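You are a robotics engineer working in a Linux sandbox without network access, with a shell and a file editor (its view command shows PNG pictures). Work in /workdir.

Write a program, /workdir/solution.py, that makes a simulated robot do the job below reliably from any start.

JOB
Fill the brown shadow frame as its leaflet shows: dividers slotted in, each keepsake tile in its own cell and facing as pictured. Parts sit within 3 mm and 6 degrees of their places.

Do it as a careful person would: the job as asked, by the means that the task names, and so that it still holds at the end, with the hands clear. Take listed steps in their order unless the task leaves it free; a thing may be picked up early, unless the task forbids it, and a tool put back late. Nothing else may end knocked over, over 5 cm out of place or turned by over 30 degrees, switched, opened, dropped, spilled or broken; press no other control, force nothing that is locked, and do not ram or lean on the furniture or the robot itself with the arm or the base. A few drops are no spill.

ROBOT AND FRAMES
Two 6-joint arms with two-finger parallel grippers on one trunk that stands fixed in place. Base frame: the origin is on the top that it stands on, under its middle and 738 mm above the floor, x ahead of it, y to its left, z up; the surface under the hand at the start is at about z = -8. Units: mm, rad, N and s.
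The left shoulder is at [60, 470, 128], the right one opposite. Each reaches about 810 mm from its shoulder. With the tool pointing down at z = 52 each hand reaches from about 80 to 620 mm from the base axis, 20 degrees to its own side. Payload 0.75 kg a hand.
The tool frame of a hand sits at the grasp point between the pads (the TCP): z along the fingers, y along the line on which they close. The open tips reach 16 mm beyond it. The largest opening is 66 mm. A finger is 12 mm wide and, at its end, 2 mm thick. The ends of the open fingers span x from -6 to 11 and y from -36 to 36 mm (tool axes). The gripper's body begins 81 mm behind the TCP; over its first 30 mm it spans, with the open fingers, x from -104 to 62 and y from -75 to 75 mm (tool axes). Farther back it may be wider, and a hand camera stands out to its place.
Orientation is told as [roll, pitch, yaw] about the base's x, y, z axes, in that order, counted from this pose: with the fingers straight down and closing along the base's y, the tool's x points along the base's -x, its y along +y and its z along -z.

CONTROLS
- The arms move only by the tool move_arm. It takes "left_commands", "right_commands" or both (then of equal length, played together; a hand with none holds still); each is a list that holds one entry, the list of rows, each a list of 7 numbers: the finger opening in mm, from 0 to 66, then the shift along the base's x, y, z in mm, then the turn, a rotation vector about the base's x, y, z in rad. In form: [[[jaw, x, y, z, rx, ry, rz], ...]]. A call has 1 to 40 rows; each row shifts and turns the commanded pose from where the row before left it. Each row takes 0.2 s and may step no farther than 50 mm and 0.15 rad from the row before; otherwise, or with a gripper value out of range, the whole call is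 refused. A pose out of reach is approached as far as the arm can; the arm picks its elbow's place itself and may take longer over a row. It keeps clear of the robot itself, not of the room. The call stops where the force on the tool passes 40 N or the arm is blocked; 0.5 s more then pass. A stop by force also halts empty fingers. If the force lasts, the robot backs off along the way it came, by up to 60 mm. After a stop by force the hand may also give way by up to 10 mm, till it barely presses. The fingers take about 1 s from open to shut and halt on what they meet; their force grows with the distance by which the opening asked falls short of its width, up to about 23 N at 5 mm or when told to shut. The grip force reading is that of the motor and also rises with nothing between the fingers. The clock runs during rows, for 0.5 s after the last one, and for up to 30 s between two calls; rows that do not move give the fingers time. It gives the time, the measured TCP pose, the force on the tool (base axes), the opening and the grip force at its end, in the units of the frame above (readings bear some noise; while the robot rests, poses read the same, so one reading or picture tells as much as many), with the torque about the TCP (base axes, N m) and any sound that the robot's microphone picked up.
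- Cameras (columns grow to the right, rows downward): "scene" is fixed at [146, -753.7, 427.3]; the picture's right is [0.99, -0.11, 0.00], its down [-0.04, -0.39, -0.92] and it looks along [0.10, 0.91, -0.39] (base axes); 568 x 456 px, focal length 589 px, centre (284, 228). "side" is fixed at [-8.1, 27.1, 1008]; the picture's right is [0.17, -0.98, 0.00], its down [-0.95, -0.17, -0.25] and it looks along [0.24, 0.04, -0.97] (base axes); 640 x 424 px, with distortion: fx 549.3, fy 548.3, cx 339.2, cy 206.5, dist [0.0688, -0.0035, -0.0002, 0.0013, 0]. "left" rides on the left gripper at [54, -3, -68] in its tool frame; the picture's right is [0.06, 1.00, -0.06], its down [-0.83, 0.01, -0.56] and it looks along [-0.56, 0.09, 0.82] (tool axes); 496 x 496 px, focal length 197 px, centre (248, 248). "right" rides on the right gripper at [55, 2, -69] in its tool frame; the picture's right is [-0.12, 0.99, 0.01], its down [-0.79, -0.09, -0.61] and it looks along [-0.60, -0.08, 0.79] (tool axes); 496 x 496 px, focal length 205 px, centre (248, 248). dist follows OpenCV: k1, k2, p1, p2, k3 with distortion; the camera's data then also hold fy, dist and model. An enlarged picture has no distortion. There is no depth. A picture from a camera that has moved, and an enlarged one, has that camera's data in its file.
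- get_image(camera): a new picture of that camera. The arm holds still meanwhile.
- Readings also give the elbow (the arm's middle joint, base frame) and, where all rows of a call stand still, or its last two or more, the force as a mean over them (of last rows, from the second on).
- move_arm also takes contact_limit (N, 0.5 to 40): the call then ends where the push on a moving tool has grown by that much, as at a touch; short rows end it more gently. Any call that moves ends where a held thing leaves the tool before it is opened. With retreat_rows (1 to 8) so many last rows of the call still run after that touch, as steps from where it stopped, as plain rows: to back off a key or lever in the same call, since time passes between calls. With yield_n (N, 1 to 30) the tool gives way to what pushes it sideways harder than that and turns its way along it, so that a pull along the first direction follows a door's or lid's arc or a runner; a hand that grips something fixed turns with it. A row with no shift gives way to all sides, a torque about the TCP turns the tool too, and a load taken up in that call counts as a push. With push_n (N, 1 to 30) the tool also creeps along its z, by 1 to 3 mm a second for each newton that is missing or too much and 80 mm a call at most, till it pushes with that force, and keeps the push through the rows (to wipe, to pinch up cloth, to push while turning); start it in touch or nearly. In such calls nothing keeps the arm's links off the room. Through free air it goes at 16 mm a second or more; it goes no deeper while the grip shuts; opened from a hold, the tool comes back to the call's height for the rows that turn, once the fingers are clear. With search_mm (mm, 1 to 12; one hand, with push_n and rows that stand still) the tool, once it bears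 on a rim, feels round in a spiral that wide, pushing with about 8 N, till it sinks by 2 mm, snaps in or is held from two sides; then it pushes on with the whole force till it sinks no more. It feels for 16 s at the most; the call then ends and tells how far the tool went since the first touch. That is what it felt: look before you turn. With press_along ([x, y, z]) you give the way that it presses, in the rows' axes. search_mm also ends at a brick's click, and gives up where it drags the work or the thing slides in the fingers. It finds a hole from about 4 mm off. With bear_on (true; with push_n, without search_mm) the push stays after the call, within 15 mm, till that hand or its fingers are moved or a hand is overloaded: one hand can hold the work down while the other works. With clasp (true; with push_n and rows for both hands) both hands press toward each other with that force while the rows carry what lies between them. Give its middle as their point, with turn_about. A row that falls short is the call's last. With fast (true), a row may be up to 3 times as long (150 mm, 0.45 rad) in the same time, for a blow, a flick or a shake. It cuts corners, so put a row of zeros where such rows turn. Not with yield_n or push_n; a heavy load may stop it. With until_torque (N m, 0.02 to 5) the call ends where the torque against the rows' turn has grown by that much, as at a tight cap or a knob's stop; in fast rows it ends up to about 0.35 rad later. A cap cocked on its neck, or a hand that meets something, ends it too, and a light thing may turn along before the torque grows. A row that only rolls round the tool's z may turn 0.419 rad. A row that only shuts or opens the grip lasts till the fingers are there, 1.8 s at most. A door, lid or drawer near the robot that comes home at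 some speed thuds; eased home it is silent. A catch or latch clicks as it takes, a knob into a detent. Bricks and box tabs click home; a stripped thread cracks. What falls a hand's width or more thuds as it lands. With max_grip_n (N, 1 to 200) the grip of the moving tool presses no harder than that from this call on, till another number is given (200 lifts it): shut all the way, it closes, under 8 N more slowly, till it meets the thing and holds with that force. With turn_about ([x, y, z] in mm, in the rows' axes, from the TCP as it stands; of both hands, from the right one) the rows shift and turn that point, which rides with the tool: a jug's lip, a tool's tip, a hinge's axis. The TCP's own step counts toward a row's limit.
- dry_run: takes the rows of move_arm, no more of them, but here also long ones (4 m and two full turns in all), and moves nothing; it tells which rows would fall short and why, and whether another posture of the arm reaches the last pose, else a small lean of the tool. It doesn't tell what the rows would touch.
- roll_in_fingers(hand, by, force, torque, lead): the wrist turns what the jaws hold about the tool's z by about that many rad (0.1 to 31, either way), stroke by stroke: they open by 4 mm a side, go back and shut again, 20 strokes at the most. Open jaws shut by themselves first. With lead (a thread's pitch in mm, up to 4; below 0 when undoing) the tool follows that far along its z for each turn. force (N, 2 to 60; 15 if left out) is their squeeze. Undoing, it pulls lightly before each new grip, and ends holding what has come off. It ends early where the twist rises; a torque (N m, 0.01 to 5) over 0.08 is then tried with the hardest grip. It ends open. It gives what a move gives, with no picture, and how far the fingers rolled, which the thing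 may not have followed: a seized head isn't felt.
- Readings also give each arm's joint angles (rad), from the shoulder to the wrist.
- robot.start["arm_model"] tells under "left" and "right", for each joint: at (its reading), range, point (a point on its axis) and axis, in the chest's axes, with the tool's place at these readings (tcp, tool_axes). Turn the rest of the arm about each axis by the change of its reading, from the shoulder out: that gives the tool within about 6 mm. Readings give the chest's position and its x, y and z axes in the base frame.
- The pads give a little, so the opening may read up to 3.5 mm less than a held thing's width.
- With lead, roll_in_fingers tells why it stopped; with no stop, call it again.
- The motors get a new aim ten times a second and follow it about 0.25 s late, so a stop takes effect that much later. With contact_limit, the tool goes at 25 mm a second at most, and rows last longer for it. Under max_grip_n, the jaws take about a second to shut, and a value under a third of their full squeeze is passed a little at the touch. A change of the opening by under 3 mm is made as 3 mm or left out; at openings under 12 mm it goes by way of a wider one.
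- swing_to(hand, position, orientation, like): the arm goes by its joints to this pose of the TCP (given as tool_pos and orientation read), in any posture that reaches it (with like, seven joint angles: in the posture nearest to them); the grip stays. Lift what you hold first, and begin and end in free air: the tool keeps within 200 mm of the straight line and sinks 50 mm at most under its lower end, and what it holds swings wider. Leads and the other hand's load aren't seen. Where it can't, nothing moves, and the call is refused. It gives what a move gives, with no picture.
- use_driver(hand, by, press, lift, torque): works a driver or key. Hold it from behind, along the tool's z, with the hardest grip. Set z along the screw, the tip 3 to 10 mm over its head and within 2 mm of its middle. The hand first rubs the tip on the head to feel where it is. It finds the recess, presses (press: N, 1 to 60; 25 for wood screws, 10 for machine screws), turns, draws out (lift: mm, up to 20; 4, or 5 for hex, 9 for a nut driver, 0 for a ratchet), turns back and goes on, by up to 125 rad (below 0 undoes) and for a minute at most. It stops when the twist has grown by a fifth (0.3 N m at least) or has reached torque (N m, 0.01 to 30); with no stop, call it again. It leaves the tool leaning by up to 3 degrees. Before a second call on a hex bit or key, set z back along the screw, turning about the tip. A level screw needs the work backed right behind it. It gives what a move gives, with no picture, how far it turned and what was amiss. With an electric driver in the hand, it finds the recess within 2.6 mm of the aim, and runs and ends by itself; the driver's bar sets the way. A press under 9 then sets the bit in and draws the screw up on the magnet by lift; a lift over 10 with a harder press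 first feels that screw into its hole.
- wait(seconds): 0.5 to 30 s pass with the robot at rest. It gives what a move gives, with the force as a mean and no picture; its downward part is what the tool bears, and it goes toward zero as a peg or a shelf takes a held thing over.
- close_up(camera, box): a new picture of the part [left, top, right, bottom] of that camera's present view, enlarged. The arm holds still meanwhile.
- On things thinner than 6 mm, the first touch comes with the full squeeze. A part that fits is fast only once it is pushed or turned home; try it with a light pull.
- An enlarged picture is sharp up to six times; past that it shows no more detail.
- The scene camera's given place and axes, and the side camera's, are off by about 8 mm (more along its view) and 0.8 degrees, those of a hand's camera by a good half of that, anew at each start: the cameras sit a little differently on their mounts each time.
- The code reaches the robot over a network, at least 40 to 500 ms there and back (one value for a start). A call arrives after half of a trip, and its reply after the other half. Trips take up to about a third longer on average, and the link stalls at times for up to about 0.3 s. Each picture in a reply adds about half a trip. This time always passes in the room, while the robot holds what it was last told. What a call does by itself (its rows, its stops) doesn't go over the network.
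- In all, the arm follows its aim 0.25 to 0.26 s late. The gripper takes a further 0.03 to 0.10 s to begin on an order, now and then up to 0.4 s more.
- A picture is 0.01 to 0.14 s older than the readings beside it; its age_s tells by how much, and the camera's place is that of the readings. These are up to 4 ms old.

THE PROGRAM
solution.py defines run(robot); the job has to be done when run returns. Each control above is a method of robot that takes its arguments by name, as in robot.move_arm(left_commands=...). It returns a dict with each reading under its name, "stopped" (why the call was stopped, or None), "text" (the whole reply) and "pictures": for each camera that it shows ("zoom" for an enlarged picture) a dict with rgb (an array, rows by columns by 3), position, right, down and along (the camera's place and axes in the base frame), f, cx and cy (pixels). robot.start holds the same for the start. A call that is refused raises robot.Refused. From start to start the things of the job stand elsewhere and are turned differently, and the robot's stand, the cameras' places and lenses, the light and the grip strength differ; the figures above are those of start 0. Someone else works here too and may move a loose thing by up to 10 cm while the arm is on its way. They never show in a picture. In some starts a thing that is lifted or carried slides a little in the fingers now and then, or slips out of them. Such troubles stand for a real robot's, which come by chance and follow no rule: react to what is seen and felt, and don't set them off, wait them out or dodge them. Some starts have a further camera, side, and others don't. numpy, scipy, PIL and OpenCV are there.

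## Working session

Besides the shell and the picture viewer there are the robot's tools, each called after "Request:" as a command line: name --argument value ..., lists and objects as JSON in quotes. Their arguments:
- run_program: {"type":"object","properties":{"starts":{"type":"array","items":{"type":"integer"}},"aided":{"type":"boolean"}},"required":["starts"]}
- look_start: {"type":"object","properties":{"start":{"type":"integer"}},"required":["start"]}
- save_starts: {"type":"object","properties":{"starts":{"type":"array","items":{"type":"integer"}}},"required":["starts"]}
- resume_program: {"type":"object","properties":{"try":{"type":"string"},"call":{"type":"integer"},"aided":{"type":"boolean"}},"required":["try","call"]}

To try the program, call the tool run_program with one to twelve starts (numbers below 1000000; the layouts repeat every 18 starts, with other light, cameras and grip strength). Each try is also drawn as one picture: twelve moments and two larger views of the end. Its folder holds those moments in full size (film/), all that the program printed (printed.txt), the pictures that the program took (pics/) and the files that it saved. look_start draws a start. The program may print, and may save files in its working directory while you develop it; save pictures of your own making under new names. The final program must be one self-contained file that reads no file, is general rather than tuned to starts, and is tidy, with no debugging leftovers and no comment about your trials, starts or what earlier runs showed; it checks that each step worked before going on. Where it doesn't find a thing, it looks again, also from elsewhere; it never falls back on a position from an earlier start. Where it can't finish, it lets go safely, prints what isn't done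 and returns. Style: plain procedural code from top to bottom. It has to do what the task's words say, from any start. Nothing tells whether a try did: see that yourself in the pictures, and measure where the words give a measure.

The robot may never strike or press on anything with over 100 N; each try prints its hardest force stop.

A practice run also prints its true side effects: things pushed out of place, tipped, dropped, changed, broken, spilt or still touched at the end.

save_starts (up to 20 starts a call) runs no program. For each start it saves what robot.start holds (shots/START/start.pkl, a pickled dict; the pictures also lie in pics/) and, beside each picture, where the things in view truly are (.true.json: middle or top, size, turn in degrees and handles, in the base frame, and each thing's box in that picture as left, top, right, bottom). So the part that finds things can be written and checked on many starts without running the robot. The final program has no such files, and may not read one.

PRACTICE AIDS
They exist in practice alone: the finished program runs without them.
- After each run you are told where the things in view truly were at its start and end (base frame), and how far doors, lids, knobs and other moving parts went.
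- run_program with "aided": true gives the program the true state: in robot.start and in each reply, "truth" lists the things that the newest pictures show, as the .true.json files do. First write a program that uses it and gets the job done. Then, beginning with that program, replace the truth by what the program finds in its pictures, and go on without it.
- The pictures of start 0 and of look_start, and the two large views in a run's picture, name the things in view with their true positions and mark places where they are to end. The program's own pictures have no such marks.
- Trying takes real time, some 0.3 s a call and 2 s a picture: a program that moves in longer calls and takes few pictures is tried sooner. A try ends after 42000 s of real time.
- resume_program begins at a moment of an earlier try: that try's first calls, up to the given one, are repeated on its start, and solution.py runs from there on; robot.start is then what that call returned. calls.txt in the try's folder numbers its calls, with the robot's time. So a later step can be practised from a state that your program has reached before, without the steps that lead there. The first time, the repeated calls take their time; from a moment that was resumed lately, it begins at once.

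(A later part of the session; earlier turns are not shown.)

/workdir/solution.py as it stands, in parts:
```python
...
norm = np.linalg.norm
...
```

Request:
run_program --starts '[159,160,126,129,133,136,137,139,143,145,148,149]'

```text
start 159: the program ran to its end; ended at 1488 s after 664 calls; force stops 0; side effects: none; picture: runs/065_start159/film.png
truly, at the start (base frame, mm): shadow frame middle [214.0, 82.0, 5.0], turned -174.0 degrees; long divider middle [163.0, 283.0, 11.0], turned -52.0 degrees; short divider middle [215.0, 324.0, 11.0], turned 126.0 degrees; long divider middle [195.0, 307.0, 11.0], turned -52.0 degrees; short divider middle [254.0, 360.0, 11.0], turned 144.0 degrees; toy truck tile middle [205.0, -72.0, 10.0], turned -20.0 degrees; thread spool tile middle [289.0, -132.0, 12.0], turned 3.0 degrees; heart tile middle [53.0, -170.0, 9.0], turned -102.0 degrees; star tile middle [361.0, -49.0, 9.0], turned 144.0 degrees; photo block tile middle [375.0, -163.0, 9.0], turned 0.0 degrees; yellow album page middle [400.0, -402.0, 11.0], turned -49.0 degrees; title cover middle [325.0, -467.0, 10.0], turned -49.0 degrees; page rest middle [372.0, -521.0, 0.0], turned -49.0 degrees; green album page middle [494.0, -512.0, 11.0], turned -49.0 degrees; teal album page middle [419.0, -576.0, 11.0], turned -49.0 degrees; pink album page middle [250.0, -531.0, 11.0], turned -49.0 degrees
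truly, at the end (base frame, mm): shadow frame middle [212.0, 82.0, 5.0], turned -174.0 degrees; long divider middle [215.0, 60.0, 8.0], turned 7.0 degrees; short divider middle [184.0, 79.0, 8.0], turned 96.0 degrees; long divider middle [210.0, 104.0, 8.0], turned 6.0 degrees; short divider middle [240.0, 85.0, 8.0], turned -84.0 degrees; toy truck tile middle [211.0, 83.0, 15.0], turned -173.0 degrees; thread spool tile middle [273.0, 44.0, 17.0], turned 7.0 degrees; heart tile middle [161.0, 31.0, 14.0], turned -174.0 degrees; star tile middle [262.0, 133.0, 14.0], turned -174.0 degrees; photo block tile middle [151.0, 121.0, 14.0], turned -173.0 degrees; title cover middle [325.0, -467.0, 10.0], turned -49.0 degrees; yellow album page middle [400.0, -402.0, 11.0], turned -49.0 degrees; divider stand middle [206.0, 322.0, 0.0], turned -52.0 degrees; pink album page middle [250.0, -531.0, 11.0], turned -49.0 degrees; page rest middle [372.0, -521.0, 0.0], turned -49.0 degrees; teal album page middle [419.0, -576.0, 11.0], turned -49.0 degrees
The frame is filled as its leaflet shows.

start 160: the program ran to its end; ended at 1265 s after 625 calls; force stops 0; side effects: none; picture: runs/065_start160/film.png
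truly, at the start (base frame, mm): shadow frame middle [254.0, 66.0, 8.0], turned -78.0 degrees; long divider middle [-5.0, 265.0, 13.0], turned -106.0 degrees; short divider middle [56.0, 254.0, 13.0], turned 73.0 degrees; long divider middle [31.0, 254.0, 13.0], turned -106.0 degrees; short divider middle [92.0, 243.0, 13.0], turned 56.0 degrees; toy truck tile middle [280.0, -265.0, 12.0], turned -28.0 degrees; thread spool tile middle [274.0, -138.0, 14.0], turned 2.0 degrees; heart tile middle [165.0, -274.0, 11.0], turned 147.0 degrees; star tile middle [138.0, -39.0, 11.0], turned 148.0 degrees; photo block tile middle [9.0, -90.0, 11.0], turned 40.0 degrees; frame leaflet middle [407.0, 196.0, 120.0], turned -75.0 degrees; divider stand middle [38.0, 260.0, 3.0], turned -107.0 degrees
truly, at the end (base frame, mm): shadow frame middle [252.0, 63.0, 8.0], turned -77.0 degrees; long divider middle [231.0, 58.0, 10.0], turned -77.0 degrees; short divider middle [257.0, 36.0, 10.0], turned -167.0 degrees; long divider middle [272.0, 67.0, 10.0], turned -77.0 degrees; short divider middle [246.0, 88.0, 10.0], turned -167.0 degrees; toy truck tile middle [251.0, 62.0, 17.0], turned -77.0 degrees; thread spool tile middle [281.0, 123.0, 19.0], turned 103.0 degrees; heart tile middle [304.0, 20.0, 16.0], turned -79.0 degrees; star tile middle [199.0, 106.0, 16.0], turned -77.0 degrees; photo block tile middle [222.0, 0.0, 16.0], turned -77.0 degrees; title cover middle [343.0, -442.0, 12.0], turned -81.0 degrees; pink album page middle [259.0, -455.0, 13.0], turned -81.0 degrees; frame leaflet middle [407.0, 196.0, 120.0], turned -75.0 degrees; yellow album page middle [428.0, -429.0, 13.0], turned -81.0 degrees; page rest middle [355.0, -520.0, 3.0], turned -81.0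 degrees; back cover middle [282.0, -611.0, 29.0], turned -81.0 degrees
The frame is filled as its leaflet shows.

start 126: the program ran to its end; ended at 1079 s after 555 calls; force stops 0; side effects: none; picture: runs/065_start126/film.png
truly, at the start (base frame, mm): shadow frame middle [232.0, -112.0, 6.0], turned 130.0 degrees; long divider middle [255.0, 340.0, 11.0], turned -110.0 degrees; short divider middle [314.0, 314.0, 11.0], turned 73.0 degrees; long divider middle [295.0, 317.0, 11.0], turned -114.0 degrees; short divider middle [353.0, 302.0, 11.0], turned 73.0 degrees; toy truck tile middle [160.0, 180.0, 10.0], turned 142.0 degrees; thread spool tile middle [314.0, 130.0, 13.0], turned 77.0 degrees; heart tile middle [429.0, -220.0, 9.0], turned -64.0 degrees; star tile middle [345.0, 40.0, 9.0], turned 77.0 degrees; photo block tile middle [304.0, -237.0, 9.0], turned 66.0 degrees; divider stand middle [295.0, 320.0, 0.0], turned -107.0 degrees; frame leaflet middle [553.0, 166.0, 120.0], turned -75.0 degrees
truly, at the end (base frame, mm): shadow frame middle [225.0, -115.0, 6.0], turned 130.0 degrees; long divider middle [242.0, -101.0, 8.0], turned -50.0 degrees; short divider middle [243.0, -137.0, 8.0], turned 40.0 degrees; long divider middle [208.0, -130.0, 8.0], turned 130.0 degrees; short divider middle [206.0, -93.0, 8.0], turned -140.0 degrees; toy truck tile middle [224.0, -115.0, 15.0], turned 130.0 degrees; thread spool tile middle [228.0, -188.0, 18.0], turned -50.0 degrees; heart tile middle [154.0, -101.0, 14.0], turned 130.0 degrees; star tile middle [296.0, -128.0, 14.0], turned 130.0 degrees; photo block tile middle [222.0, -43.0, 14.0], turned 130.0 degrees; divider stand middle [293.0, 321.0, 0.0], turned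 -108.0 degrees; title cover middle [355.0, -459.0, 10.0], turned -75.0 degrees; pink album page middle [269.0, -482.0, 11.0], turned -75.0 degrees; yellow album page middle [441.0, -435.0, 11.0], turned -75.0 degrees; page rest middle [373.0, -526.0, 0.0], turned -75.0 degrees; frame leaflet middle [553.0, 166.0, 120.0], turned -75.0 degrees
The frame is filled as its leaflet shows.

start 129: the program ran to its end; ended at 1349 s after 728 calls; force stops 0; side effects: none; picture: runs/065_start129/film.png
truly, at the start (base frame, mm): shadow frame middle [309.0, 76.0, 4.0], turned -54.0 degrees; long divider middle [244.0, 339.0, 10.0], turned -57.0 degrees; short divider middle [316.0, 360.0, 10.0], turned 105.0 degrees; long divider middle [290.0, 372.0, 10.0], turned -76.0 degrees; short divider middle [353.0, 370.0, 10.0], turned 105.0 degrees; toy truck tile middle [216.0, -164.0, 9.0], turned 166.0 degrees; thread spool tile middle [361.0, -101.0, 11.0], turned -84.0 degrees; heart tile middle [333.0, -279.0, 8.0], turned 106.0 degrees; star tile middle [297.0, -148.0, 8.0], turned 3.0 degrees; photo block tile middle [398.0, -198.0, 8.0], turned -162.0 degrees; divider stand middle [298.0, 355.0, -1.0], turned -75.0 degrees; frame leaflet middle [580.0, 139.0, 120.0], turned -86.0 degrees
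truly, at the end (base frame, mm): shadow frame middle [301.0, 73.0, 4.0], turned -54.0 degrees; long divider middle [284.0, 61.0, 7.0], turned -54.0 degrees; short divider middle [286.0, 96.0, 7.0], turned -144.0 degrees; long divider middle [319.0, 86.0, 7.0], turned -54.0 degrees; short divider middle [318.0, 51.0, 7.0], turned -144.0 degrees; toy truck tile middle [302.0, 73.0, 13.0], turned -54.0 degrees; thread spool tile middle [305.0, 142.0, 16.0], turned -54.0 degrees; heart tile middle [369.0, 55.0, 12.0], turned -54.0 degrees; star tile middle [235.0, 92.0, 12.0], turned -54.0 degrees; photo block tile middle [299.0, 5.0, 12.0], turned -54.0 degrees; pink album page middle [252.0, -431.0, 11.0], turned -91.0 degrees; title cover middle [339.0, -432.0, 10.0], turned -91.0 degrees; divider stand middle [297.0, 355.0, -1.0], turned -75.0 degrees; yellow album page middle [425.0, -433.0, 11.0], turned -91.0 degrees; page rest middle [338.0, -509.0, 0.0], turned -91.0 degrees; back cover middle [250.0, -584.0, 27.0], turned -91.0 degrees
The frame is filled as its leaflet shows.

start 133: the program ran to its end; ended at 1055 s after 603 calls; force stops 0; side effects: none; picture: runs/065_start133/film.png
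truly, at the start (base frame, mm): shadow frame middle [245.0, 93.0, 9.0], turned -65.0 degrees; long divider middle [2.0, 263.0, 15.0], turned -95.0 degrees; short divider middle [69.0, 246.0, 15.0], turned 85.0 degrees; long divider middle [28.0, 250.0, 15.0], turned -95.0 degrees; short divider middle [110.0, 243.0, 15.0], turned 85.0 degrees; toy truck tile middle [505.0, -214.0, 14.0], turned 122.0 degrees; thread spool tile middle [252.0, -227.0, 16.0], turned 179.0 degrees; heart tile middle [311.0, -111.0, 13.0], turned 39.0 degrees; star tile middle [225.0, -152.0, 13.0], turned -140.0 degrees; photo block tile middle [122.0, 6.0, 13.0], turned 39.0 degrees; frame leaflet middle [459.0, 221.0, 126.0], turned -68.0 degrees; divider stand middle [48.0, 248.0, 3.0], turned -95.0 degrees; yellow album page middle [443.0, -375.0, 13.0], turned -72.0 degrees; title cover middle [362.0, -401.0, 12.0], turned -72.0 degrees
truly, at the end (base frame, mm): shadow frame middle [240.0, 91.0, 9.0], turned -64.0 degrees; long divider middle [219.0, 81.0, 12.0], turned -64.0 degrees; short divider middle [227.0, 117.0, 12.0], turned -154.0 degrees; long divider middle [261.0, 101.0, 12.0], turned -64.0 degrees; short divider middle [253.0, 65.0, 12.0], turned -154.0 degrees; toy truck tile middle [240.0, 91.0, 19.0], turned -64.0 degrees; thread spool tile middle [257.0, 163.0, 21.0], turned 115.0 degrees; heart tile middle [308.0, 58.0, 18.0], turned -64.0 degrees; star tile middle [174.0, 124.0, 18.0], turned -64.0 degrees; photo block tile middle [223.0, 18.0, 18.0], turned -64.0 degrees; pink album page middle [281.0, -427.0, 13.0], turned -72.0 degrees; title cover middle [362.0, -401.0, 12.0], turned -72.0 degrees; frame leaflet middle [459.0, 221.0, 126.0], turned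 -68.0 degrees; yellow album page middle [443.0, -375.0, 13.0], turned -72.0 degrees; page rest middle [385.0, -472.0, 3.0], turned -72.0 degrees; back cover middle [327.0, -569.0, 29.0], turned -72.0 degrees
The frame is filled as its leaflet shows.

start 136: the program ran to its end; ended at 1059 s after 560 calls; force stops 0; side effects: none; picture: runs/065_start136/film.png
truly, at the start (base frame, mm): shadow frame middle [174.0, 26.0, 7.0], turned -85.0 degrees; long divider middle [8.0, 243.0, 12.0], turned -66.0 degrees; short divider middle [91.0, 274.0, 12.0], turned 113.0 degrees; long divider middle [30.0, 266.0, 12.0], turned -70.0 degrees; short divider middle [125.0, 289.0, 12.0], turned 113.0 degrees; toy truck tile middle [214.0, -189.0, 11.0], turned 4.0 degrees; thread spool tile middle [37.0, -251.0, 14.0], turned 124.0 degrees; heart tile middle [306.0, -373.0, 10.0], turned -101.0 degrees; star tile middle [290.0, -179.0, 10.0], turned -50.0 degrees; photo block tile middle [72.0, -167.0, 10.0], turned -136.0 degrees; frame leaflet middle [468.0, 1.0, 121.0], turned -75.0 degrees; divider stand middle [73.0, 267.0, 2.0], turned -67.0 degrees
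truly, at the end (base frame, mm): shadow frame middle [174.0, 26.0, 7.0], turned -85.0 degrees; long divider middle [153.0, 25.0, 9.0], turned -85.0 degrees; short divider middle [177.0, 0.0, 9.0], turned -175.0 degrees; long divider middle [195.0, 28.0, 9.0], turned -85.0 degrees; short divider middle [172.0, 53.0, 9.0], turned -175.0 degrees; toy truck tile middle [174.0, 26.0, 16.0], turned -85.0 degrees; thread spool tile middle [212.0, 84.0, 18.0], turned -84.0 degrees; heart tile middle [220.0, -23.0, 15.0], turned -85.0 degrees; star tile middle [127.0, 76.0, 15.0], turned -86.0 degrees; photo block tile middle [137.0, -30.0, 15.0], turned -85.0 degrees; yellow album page middle [352.0, -530.0, 14.0], turned -71.0 degrees; title cover middle [269.0, -560.0, 12.0], turned -71.0 degrees; pink album page middle [185.0, -589.0, 14.0], turned -71.0 degrees; divider stand middle [73.0, 267.0, 2.0], turned -67.0 degrees; page rest middle [292.0, -627.0, 3.0], turned -71.0 degrees; green album page middle [400.0, -664.0, 14.0], turned -71.0 degrees
The truck tile has slipped out of the fingers.
The frame is filled as its leaflet shows.

start 137: the program ran to its end; ended at 1332 s after 746 calls; force stops 0; side effects: none; picture: runs/065_start137/film.png
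truly, at the start (base frame, mm): shadow frame middle [281.0, 55.0, 5.0], turned 84.0 degrees; long divider middle [239.0, 337.0, 11.0], turned -117.0 degrees; short divider middle [329.0, 302.0, 11.0], turned -133.0 degrees; long divider middle [277.0, 318.0, 11.0], turned -117.0 degrees; short divider middle [367.0, 283.0, 11.0], turned -131.0 degrees; toy truck tile middle [212.0, -218.0, 10.0], turned -86.0 degrees; thread spool tile middle [335.0, -334.0, 13.0], turned -58.0 degrees; heart tile middle [355.0, -160.0, 9.0], turned 152.0 degrees; star tile middle [293.0, -263.0, 9.0], turned 162.0 degrees; photo block tile middle [83.0, -66.0, 9.0], turned 169.0 degrees; divider stand middle [311.0, 312.0, 0.0], turned -117.0 degrees; frame leaflet middle [544.0, 112.0, 116.0], turned -87.0 degrees
truly, at the end (base frame, mm): shadow frame middle [278.0, 52.0, 5.0], turned 83.0 degrees; long divider middle [302.0, 49.0, 8.0], turned -97.0 degrees; short divider middle [282.0, 82.0, 8.0], turned -7.0 degrees; long divider middle [255.0, 55.0, 8.0], turned -97.0 degrees; short divider middle [275.0, 22.0, 8.0], turned 173.0 degrees; toy truck tile middle [278.0, 52.0, 15.0], turned 83.0 degrees; thread spool tile middle [223.0, -3.0, 18.0], turned -97.0 degrees; heart tile middle [238.0, 118.0, 14.0], turned 83.0 degrees; star tile middle [317.0, -15.0, 14.0], turned 83.0 degrees; photo block tile middle [334.0, 105.0, 14.0], turned 83.0 degrees; divider stand middle [310.0, 312.0, 0.0], turned -117.0 degrees; pink album page middle [237.0, -504.0, 11.0], turned -101.0 degrees; title cover middle [333.0, -523.0, 9.0], turned -101.0 degrees; yellow album page middle [429.0, -542.0, 11.0], turned -101.0 degrees; page rest middle [320.0, -592.0, 0.0], turned -101.0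 degrees; back cover middle [210.0, -642.0, 27.0], turned -101.0 degrees
The short divider has slipped out of the fingers.
The short divider has slipped out of the fingers.
The star tile has slipped out of the fingers.
The frame is filled as its leaflet shows.

start 139: the program ran to its end; ended at 1500 s after 708 calls; force stops 0; side effects: none; picture: runs/065_start139/film.png
truly, at the start (base frame, mm): shadow frame middle [328.0, 3.0, 13.0], turned -84.0 degrees; long divider middle [192.0, 247.0, 18.0], turned -54.0 degrees; short divider middle [248.0, 295.0, 18.0], turned -58.0 degrees; long divider middle [220.0, 269.0, 18.0], turned -54.0 degrees; short divider middle [269.0, 308.0, 18.0], turned 125.0 degrees; toy truck tile middle [373.0, -226.0, 17.0], turned 67.0 degrees; thread spool tile middle [137.0, -175.0, 20.0], turned 97.0 degrees; heart tile middle [486.0, -289.0, 16.0], turned 136.0 degrees; star tile middle [149.0, -55.0, 16.0], turned 94.0 degrees; photo block tile middle [282.0, -379.0, 16.0], turned -94.0 degrees; frame leaflet middle [519.0, 87.0, 128.0], turned -84.0 degrees; divider stand middle [220.0, 274.0, 7.0], turned -55.0 degrees
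truly, at the end (base frame, mm): shadow frame middle [329.0, 1.0, 13.0], turned -84.0 degrees; long divider middle [351.0, 3.0, 15.0], turned -84.0 degrees; short divider middle [326.0, 29.0, 15.0], turned 6.0 degrees; long divider middle [307.0, -1.0, 15.0], turned -84.0 degrees; short divider middle [332.0, -27.0, 15.0], turned 6.0 degrees; toy truck tile middle [329.0, 0.0, 22.0], turned -84.0 degrees; thread spool tile middle [367.0, 63.0, 25.0], turned 96.0 degrees; heart tile middle [380.0, -51.0, 21.0], turned -84.0 degrees; star tile middle [278.0, 52.0, 21.0], turned -84.0 degrees; photo block tile middle [290.0, -61.0, 21.0], turned -84.0 degrees; pink album page middle [326.0, -504.0, 17.0], turned -108.0 degrees; divider stand middle [219.0, 274.0, 7.0], turned -55.0 degrees; title cover middle [413.0, -533.0, 16.0], turned -108.0 degrees; page rest middle [388.0, -607.0, 7.0], turned -108.0 degrees; back cover middle [277.0, -652.0, 33.0], turned -108.0 degrees; yellow album page middle [500.0, -562.0, 17.0], turned -108.0 degrees
The frame is filled as its leaflet shows.

start 143: the program ran to its end; ended at 1234 s after 647 calls; force stops 0; side effects: none; picture: runs/065_start143/film.png
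truly, at the start (base frame, mm): shadow frame middle [225.0, 49.0, 8.0], turned -99.0 degrees; long divider middle [165.0, 269.0, 13.0], turned -99.0 degrees; short divider middle [252.0, 234.0, 13.0], turned 80.0 degrees; long divider middle [203.0, 270.0, 13.0], turned -99.0 degrees; short divider middle [289.0, 227.0, 13.0], turned 80.0 degrees; toy truck tile middle [131.0, -320.0, 12.0], turned 97.0 degrees; thread spool tile middle [150.0, -199.0, 14.0], turned 136.0 degrees; heart tile middle [91.0, -30.0, 11.0], turned 178.0 degrees; star tile middle [217.0, -279.0, 11.0], turned 6.0 degrees; photo block tile middle [284.0, -106.0, 11.0], turned -63.0 degrees; frame leaflet middle [462.0, 18.0, 122.0], turned -91.0 degrees; divider stand middle [234.0, 237.0, 2.0], turned -100.0 degrees
truly, at the end (base frame, mm): shadow frame middle [223.0, 48.0, 8.0], turned -99.0 degrees; long divider middle [201.0, 51.0, 10.0], turned -99.0 degrees; short divider middle [227.0, 74.0, 10.0], turned 171.0 degrees; long divider middle [243.0, 44.0, 10.0], turned -99.0 degrees; short divider middle [218.0, 21.0, 10.0], turned 171.0 degrees; toy truck tile middle [223.0, 48.0, 17.0], turned -99.0 degrees; thread spool tile middle [272.0, 95.0, 19.0], turned 81.0 degrees; heart tile middle [255.0, -12.0, 16.0], turned -99.0 degrees; star tile middle [190.0, 107.0, 16.0], turned -99.0 degrees; photo block tile middle [171.0, 1.0, 16.0], turned -99.0 degrees; pink album page middle [249.0, -505.0, 14.0], turned -100.0 degrees; title cover middle [344.0, -523.0, 13.0], turned -100.0 degrees; divider stand middle [232.0, 238.0, 2.0], turned -99.0 degrees; yellow album page middle [440.0, -540.0, 14.0], turned -100.0 degrees; page rest middle [331.0, -593.0, 3.0], turned -100.0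 degrees; back cover middle [223.0, -647.0, 30.0], turned -100.0 degrees
The frame is filled as its leaflet shows.

start 145: the program ran to its end; ended at 1172 s after 556 calls; force stops 0; side effects: none; picture: runs/065_start145/film.png
truly, at the start (base frame, mm): shadow frame middle [194.0, 36.0, 14.0], turned 14.0 degrees; long divider middle [177.0, 243.0, 19.0], turned -57.0 degrees; short divider middle [250.0, 290.0, 20.0], turned 123.0 degrees; long divider middle [213.0, 266.0, 19.0], turned -57.0 degrees; short divider middle [286.0, 313.0, 20.0], turned 136.0 degrees; toy truck tile middle [322.0, -186.0, 18.0], turned 9.0 degrees; thread spool tile middle [354.0, -294.0, 21.0], turned 73.0 degrees; heart tile middle [247.0, -330.0, 17.0], turned -117.0 degrees; star tile middle [411.0, -23.0, 17.0], turned -47.0 degrees; photo block tile middle [504.0, -176.0, 17.0], turned -15.0 degrees; frame leaflet middle [547.0, 76.0, 123.0], turned -77.0 degrees; divider stand middle [231.0, 278.0, 8.0], turned -57.0 degrees
truly, at the end (base frame, mm): shadow frame middle [192.0, 34.0, 14.0], turned 14.0 degrees; long divider middle [198.0, 10.0, 16.0], turned 14.0 degrees; short divider middle [222.0, 41.0, 16.0], turned 104.0 degrees; long divider middle [186.0, 58.0, 16.0], turned 14.0 degrees; short divider middle [162.0, 27.0, 16.0], turned 104.0 degrees; toy truck tile middle [192.0, 33.0, 24.0], turned 14.0 degrees; thread spool tile middle [120.0, 66.0, 27.0], turned -166.0 degrees; heart tile middle [240.0, 97.0, 23.0], turned 15.0 degrees; star tile middle [144.0, -29.0, 23.0], turned 14.0 degrees; photo block tile middle [264.0, 2.0, 23.0], turned 15.0 degrees; divider stand middle [227.0, 276.0, 8.0], turned -56.0 degrees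; pink album page middle [375.0, -518.0, 18.0], turned -94.0 degrees; title cover middle [472.0, -525.0, 16.0], turned -94.0 degrees; page rest middle [466.0, -604.0, 7.0], turned -94.0 degrees; back cover middle [365.0, -676.0, 34.0], turned -94.0 degrees; yellow album page middle [568.0, -531.0, 18.0], turned -94.0 degrees
The frame is filled as its leaflet shows.

start 148: the program ran to its end; ended at 1094 s after 608 calls; force stops 0; side effects: none; picture: runs/065_start148/film.png
truly, at the start (base frame, mm): shadow frame middle [246.0, 50.0, 14.0], turned 10.0 degrees; long divider middle [121.0, 327.0, 1.0], turned -116.0 degrees; short divider middle [232.0, 268.0, 20.0], turned 62.0 degrees; long divider middle [173.0, 304.0, 20.0], turned -114.0 degrees; short divider middle [269.0, 248.0, 20.0], turned 62.0 degrees; toy truck tile middle [323.0, -209.0, 19.0], turned 23.0 degrees; thread spool tile middle [226.0, -309.0, 22.0], turned 119.0 degrees; heart tile middle [211.0, -207.0, 18.0], turned 151.0 degrees; star tile middle [313.0, -71.0, 18.0], turned -83.0 degrees; photo block tile middle [351.0, -367.0, 18.0], turned 76.0 degrees; frame leaflet middle [534.0, 16.0, 123.0], turned -78.0 degrees; divider stand middle [213.0, 278.0, 8.0], turned -118.0 degrees
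truly, at the end (base frame, mm): shadow frame middle [245.0, 47.0, 14.0], turned 11.0 degrees; long divider middle [241.0, 71.0, 17.0], turned -169.0 degrees; short divider middle [215.0, 41.0, 17.0], turned 101.0 degrees; long divider middle [250.0, 24.0, 17.0], turned 11.0 degrees; short divider middle [275.0, 53.0, 17.0], turned 100.0 degrees; toy truck tile middle [246.0, 48.0, 24.0], turned 10.0 degrees; thread spool tile middle [176.0, 82.0, 27.0], turned -169.0 degrees; heart tile middle [296.0, 106.0, 23.0], turned 11.0 degrees; star tile middle [194.0, -12.0, 23.0], turned 11.0 degrees; photo block tile middle [313.0, 11.0, 23.0], turned 11.0 degrees; pink album page middle [277.0, -488.0, 19.0], turned -94.0 degrees; divider stand middle [212.0, 279.0, 8.0], turned -118.0 degrees; title cover middle [373.0, -494.0, 18.0], turned -94.0 degrees; yellow album page middle [470.0, -499.0, 19.0], turned -94.0 degrees; page rest middle [369.0, -564.0, 8.0], turned -94.0 degrees; back cover middle [268.0, -629.0, 35.0], turned -94.0 degrees
The frame is filled as its leaflet shows.

start 149: the program ran to its end; ended at 1077 s after 612 calls; force stops 0; side effects: none; picture: runs/065_start149/film.png
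truly, at the start (base frame, mm): shadow frame middle [170.0, 111.0, 10.0], turned -105.0 degrees; long divider middle [267.0, 342.0, 16.0], turned -86.0 degrees; short divider middle [352.0, 327.0, 16.0], turned 88.0 degrees; long divider middle [313.0, 328.0, 16.0], turned -92.0 degrees; short divider middle [391.0, 325.0, 16.0], turned 88.0 degrees; toy truck tile middle [163.0, -121.0, 15.0], turned -90.0 degrees; thread spool tile middle [336.0, -352.0, 17.0], turned -114.0 degrees; heart tile middle [412.0, -250.0, 14.0], turned -101.0 degrees; star tile middle [257.0, -138.0, 14.0], turned -178.0 degrees; photo block tile middle [36.0, -180.0, 14.0], turned -141.0 degrees; frame leaflet middle [494.0, 29.0, 122.0], turned -94.0 degrees; divider stand middle [332.0, 328.0, 5.0], turned -92.0 degrees
truly, at the end (base frame, mm): shadow frame middle [164.0, 110.0, 10.0], turned -105.0 degrees; long divider middle [185.0, 104.0, 13.0], turned -105.0 degrees; short divider middle [171.0, 137.0, 13.0], turned 165.0 degrees; long divider middle [143.0, 115.0, 13.0], turned -105.0 degrees; short divider middle [157.0, 82.0, 13.0], turned 165.0 degrees; toy truck tile middle [164.0, 110.0, 20.0], turned -105.0 degrees; thread spool tile middle [220.0, 153.0, 22.0], turned -105.0 degrees; heart tile middle [192.0, 44.0, 19.0], turned -105.0 degrees; star tile middle [135.0, 175.0, 19.0], turned -104.0 degrees; photo block tile middle [108.0, 66.0, 19.0], turned -105.0 degrees; divider stand middle [324.0, 328.0, 5.0], turned -94.0 degrees; title cover middle [327.0, -487.0, 14.0], turned -93.0 degrees; pink album page middle [227.0, -482.0, 15.0], turned -93.0 degrees; yellow album page middle [426.0, -491.0, 15.0], turned -93.0 degrees; page rest middle [323.0,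 -564.0, 5.0], turned -93.0 degrees; back cover middle [221.0, -638.0, 31.0], turned -93.0 degrees
The frame is filled as its leaflet shows.
```

```bash
cd /workdir && cat > dev/h6.py <<'EOF'
import numpy as np
# frame, long, short, long, short, truck, spool, heart, star, photo: x y z yaw
D={159:"212 82 5 -174 215 60 8 7 184 79 8 96 210 104 8 6 240 85 8 -84 211 83 15 -173 273 44 17 7 161 31 14 -174 262 133 14 -174 151 121 14 -173",
160:"252 63 8 -77 231 58 10 -77 257 36 10 -167 272 67 10 -77 246 88 10 -167 251 62 17 -77 281 123 19 103 304 20 16 -79 199 106 16 -77 222 0 16 -77",
126:"225 -115 6 130 242 -101 8 -50 243 -137 8 40 208 -130 8 130 206 -93 8 -140 224 -115 15 130 228 -188 18 -50 154 -101 14 130 296 -128 14 130 222 -43 14 130",
129:"301 73 4 -54 284 61 7 -54 286 96 7 -144 319 86 7 -54 318 51 7 -144 302 73 13 -54 305 142 16 -54 369 55 12 -54 235 92 12 -54 299 5 12 -54",
133:"240 91 9 -64 219 81 12 -64 227 117 12 -154 261 101 12 -64 253 65 12 -154 240 91 19 -64 257 163 21 115 308 58 18 -64 174 124 18 -64 223 18 18 -64",
136:"174 26 7 -85 153 25 9 -85 177 0 9 -175 195 28 9 -85 172 53 9 -175 174 26 16 -85 212 84 18 -84 220 -23 15 -85 127 76 15 -86 137 -30 15 -85",
137:"278 52 5 83 302 49 8 -97 282 82 8 -7 255 55 8 -97 275 22 8 173 278 52 15 83 223 -3 18 -97 238 118 14 83 317 -15 14 83 334 105 14 83",
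139:"329 1 13 -84 351 3 15 -84 326 29 15 6 307 -1 15 -84 332 -27 15 6 329 0 22 -84 367 63 25 96 380 -51 21 -84 278 52 21 -84 290 -61 21 -84",
143:"223 48 8 -99 201 51 10 -99 227 74 10 171 243 44 10 -99 218 21 10 171 223 48 17 -99 272 95 19 81 255 -12 16 -99 190 107 16 -99 171 1 16 -99",
145:"192 34 14 14 198 10 16 14 222 41 16 104 186 58 16 14 162 27 16 104 192 33 24 14 120 66 27 -166 240 97 23 15 144 -29 23 14 264 2 23 15",
148:"245 47 14 11 241 71 17 -169 215 41 17 101 250 24 17 11 275 53 17 100 246 48 24 10 176 82 27 -169 296 106 23 11 194 -12 23 11 313 11 23 11",
149:"164 110 10 -105 185 104 13 -105 171 137 13 165 143 115 13 -105 157 82 13 165 164 110 20 -105 220 153 22 -105 192 44 19 -105 135 175 19 -104 108 66 19 -105"}
for s,t in D.items():
    A=np.array(t.split(),float).reshape(10,4);f=A[0];a=np.radians(f[3]);R=np.array([[np.cos(a),-np.sin(a)],[np.sin(a),np.cos(a)]])
    L=(A[1:,:2]-f[:2])@R;C=np.array([57.1,45.1])
    N=np.array([(0,.5*np.sign(L[0,1])),(.5*np.sign(L[1,0]),0),(0,-.5*np.sign(L[0,1])),(-.5*np.sign(L[1,0]),0),(0,0),(-1,1),(1,1),(-1,-1),(1,-1)])*C
    k=(L*N).sum()/(N*N).sum();e=np.linalg.norm(L-k*N,axis=1)
    per=np.array([180,180,180,180,360,180,360,360,360]);d=(A[1:,3]-f[3]-np.array([0,90,0,90,0,0,0,0,0])+per/2)%per-per/2
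    print(s,'scale %.3f worst %.1f mm %d deg'%(k,e.max(),np.abs(d).max()),'dz',(A[1:,2]-f[2]).astype(int))
EOF
python3 dev/h6.py; python3 - <<'EOF'
import glob,cv2,numpy as np
T=[]
for s in (159,160,126,129,133,136,137,139,143,145,148,149):
    F=sorted([f for f in glob.glob(f'/workdir/runs/065_start{s}/pics/*.png') if '/000_' not in f],key=lambda f:int(f.split('/')[-1].split('_')[0]))
    for f in (F[27],F[-1]):
        t=cv2.resize(cv2.imread(f),(260,260),interpolation=cv2.INTER_AREA);cv2.putText(t,str(s),(2,255),0,.5,(0,255,255),1);T.append(t)
cv2.imwrite('/workdir/v/m.png',np.vstack([np.hstack(T[i:i+6]) for i in range(0,24,6)]))
EOF
cmp solution.py runs/065_start149/solution.py && echo same
```

```text
159 scale 0.988 worst 1.7 mm 1 deg dz [ 3  3  3  3 10 12  9  9  9]
160 scale 0.935 worst 1.8 mm 2 deg dz [ 2  2  2  2  9 11  8  8  8]
126 scale 0.996 worst 1.7 mm 0 deg dz [ 2  2  2  2  9 12  8  8  8]
129 scale 0.950 worst 1.6 mm 0 deg dz [ 3  3  3  3  9 12  8  8  8]
133 scale 1.025 worst 1.4 mm 1 deg dz [ 3  3  3  3 10 12  9  9  9]
136 scale 0.935 worst 1.3 mm 1 deg dz [ 2  2  2  2  9 11  8  8  8]
137 scale 1.063 worst 1.7 mm 0 deg dz [ 3  3  3  3 10 13  9  9  9]
139 scale 0.998 worst 1.0 mm 0 deg dz [ 2  2  2  2  9 12  8  8  8]
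143 scale 0.940 worst 1.8 mm 0 deg dz [ 2  2  2  2  9 11  8  8  8]
145 scale 1.086 worst 1.0 mm 1 deg dz [ 2  2  2  2 10 13  9  9  9]
148 scale 1.066 worst 1.4 mm 1 deg dz [ 3  3  3  3 10 13  9  9  9]
149 scale 0.978 worst 1.8 mm 1 deg dz [ 3  3  3  3 10 12  9  9  9]
same
```

View /workdir/v/m.png

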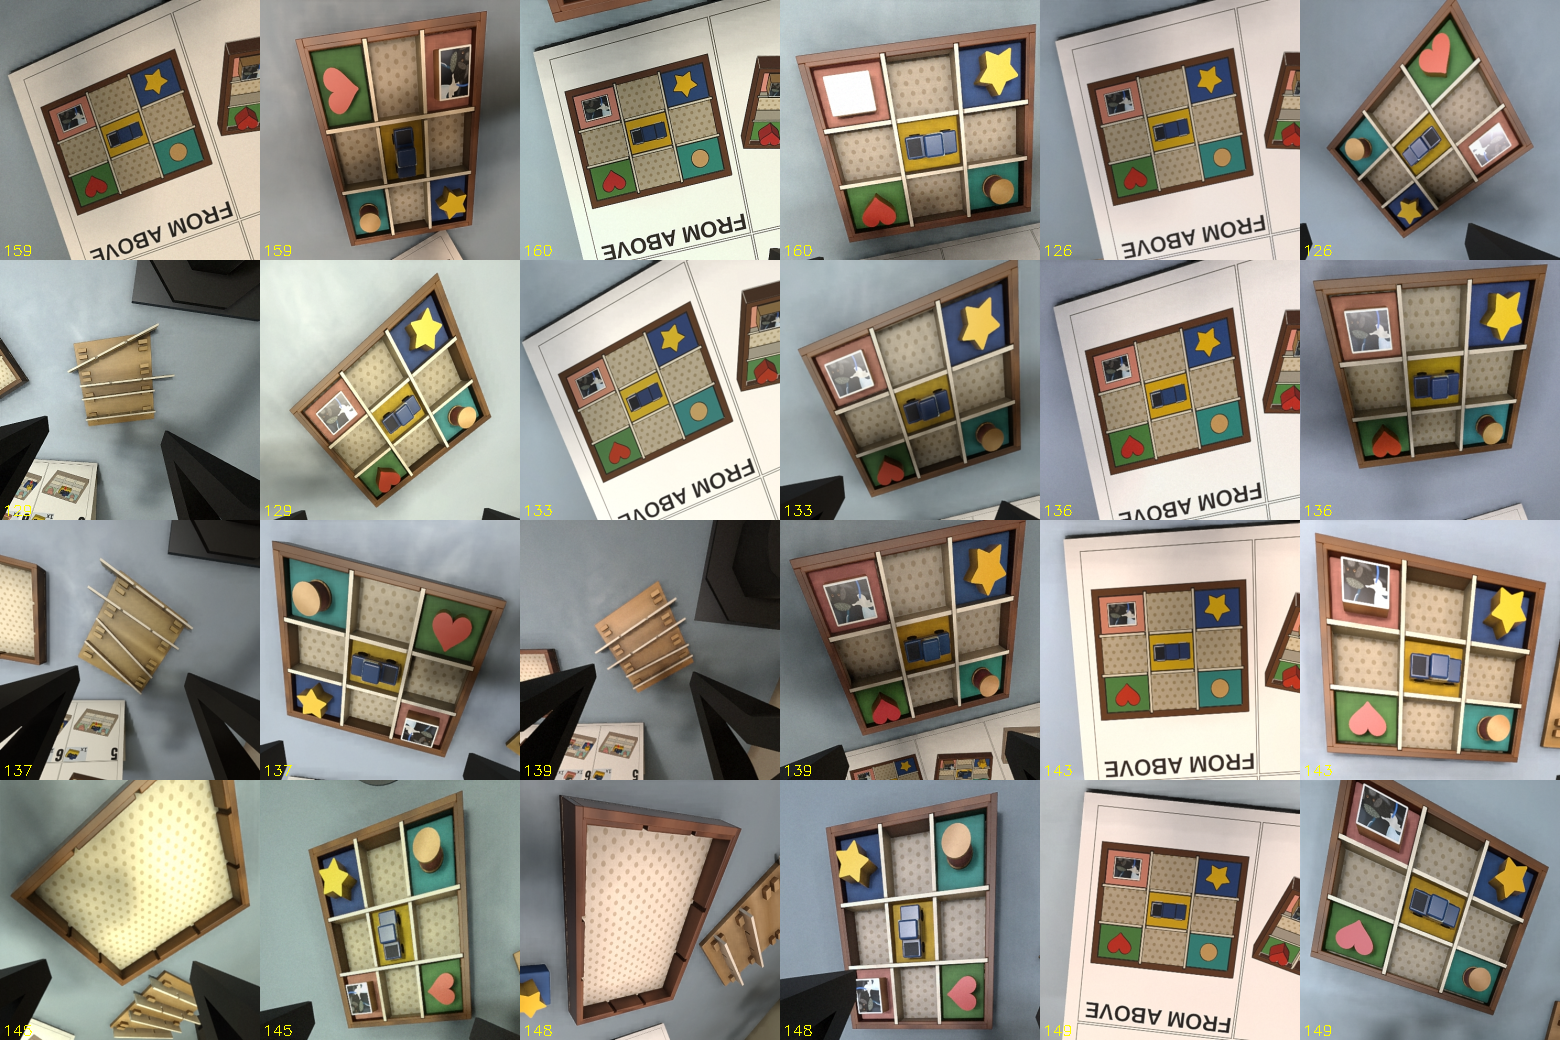

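View /workdir/runs/065_start137/film.png

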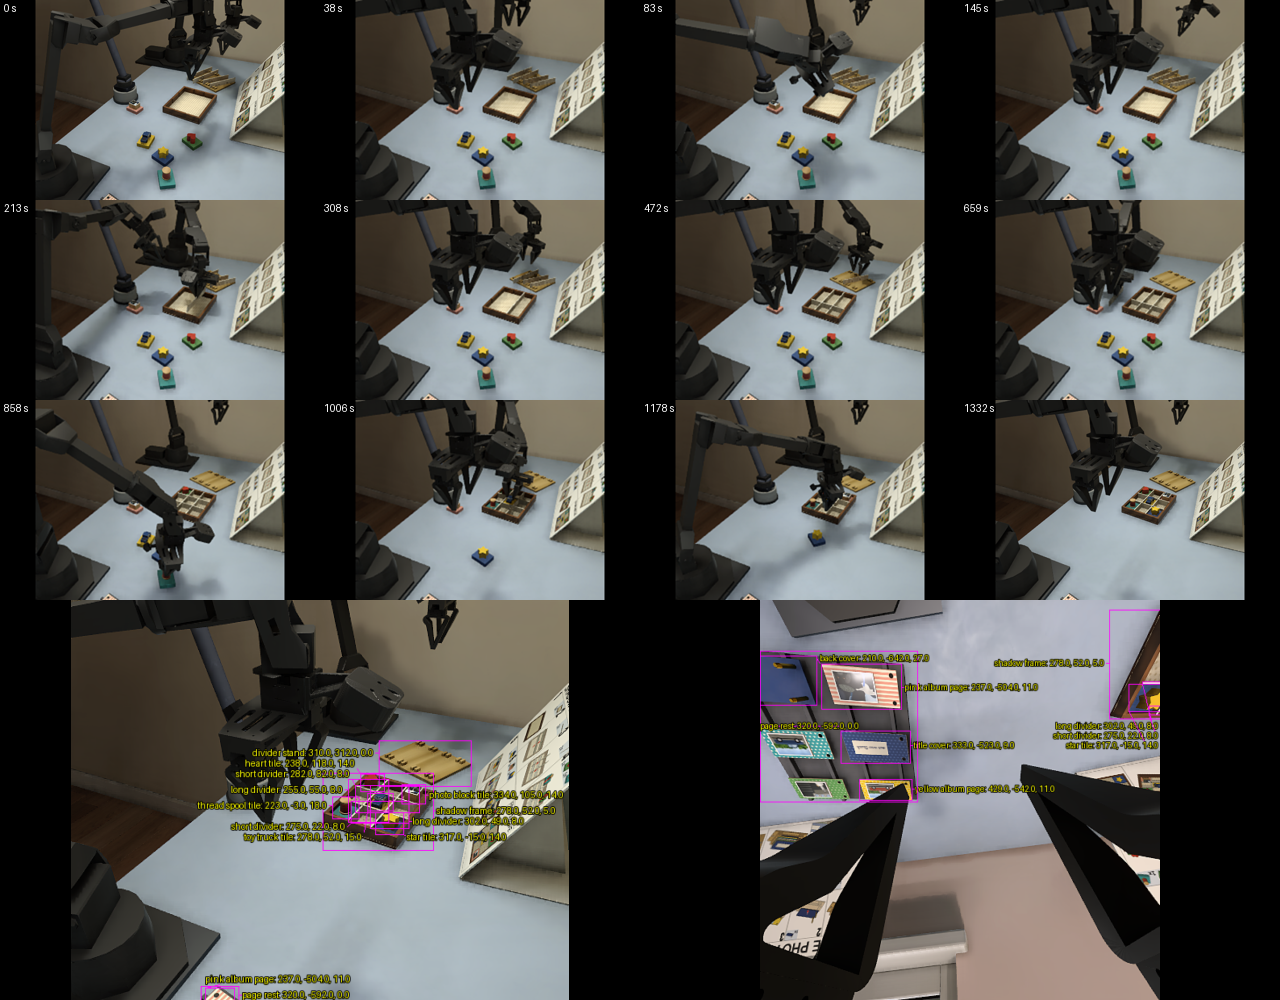

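```bash
cd /workdir && python3 - <<'EOF'
import glob,cv2,json,numpy as np
T=[]
for s in (159,160,126,129,133,136,137,139,143,145,148,149):
    F=sorted([f for f in glob.glob(f'/workdir/runs/065_start{s}/pics/*.png') if '/000_' not in f],key=lambda f:int(f.split('/')[-1].split('_')[0]))
    last=-5
    for i,f in enumerate(F):
        j=json.load(open(f[:-3]+'json'))
        if i>30 and j['position'][2]>292 and j['f']<430 and i-last>2:
            last=i;t=cv2.resize(cv2.imread(f),(215,215),interpolation=cv2.INTER_AREA);cv2.putText(t,f'{s}:{i+1}',(2,210),0,.5,(0,255,255),1);T.append(t)
print(len(T));T+=[T[0]*0]*(-len(T)%8)
cv2.imwrite('/workdir/v/m.png',np.vstack([np.hstack(T[i:i+8]) for i in range(0,len(T),8)]))
EOF
grep -n "open(\|pickle\|truth\|DEV\|^import\|^from" solution.py; cmp solution.py /tmp/final_v9.py && echo unchanged
```

```text
40
7:import itertools
9:import cv2
10:import numpy as np
11:from scipy.optimize import least_squares, linear_sum_assignment
12:from scipy.spatial.transform import Rotation
unchanged
```

View /workdir/v/m.png

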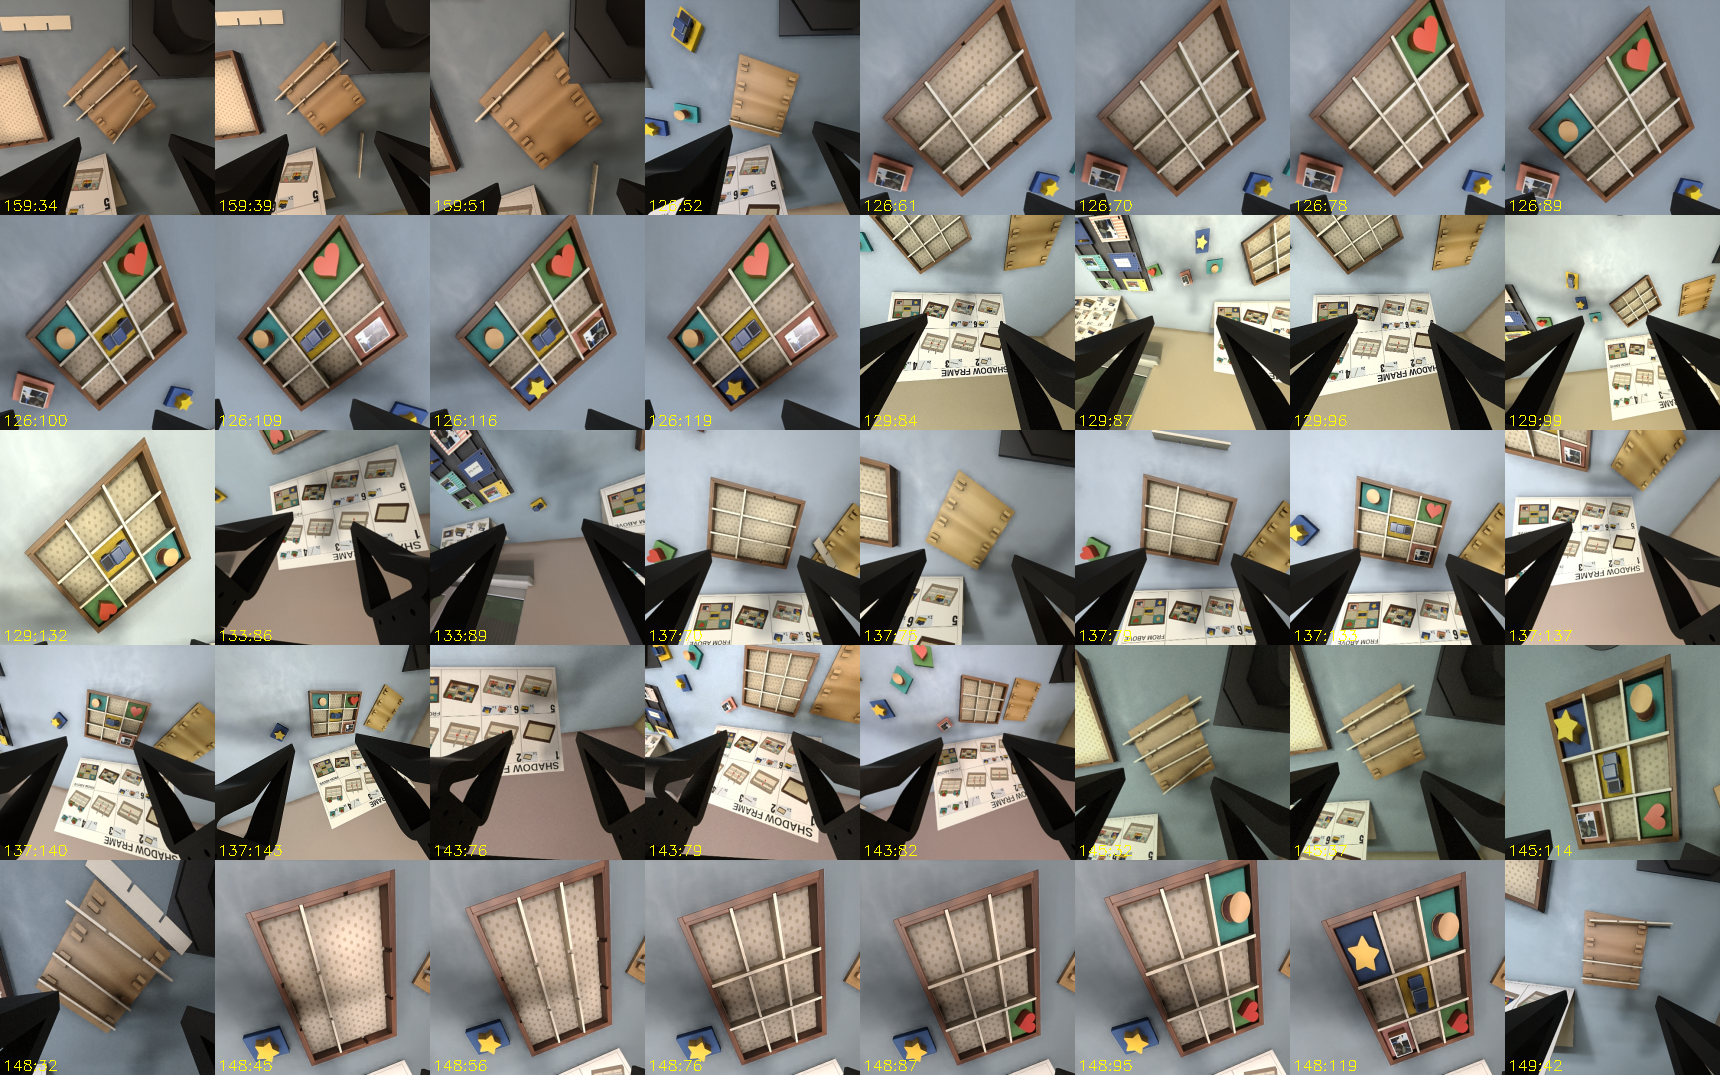

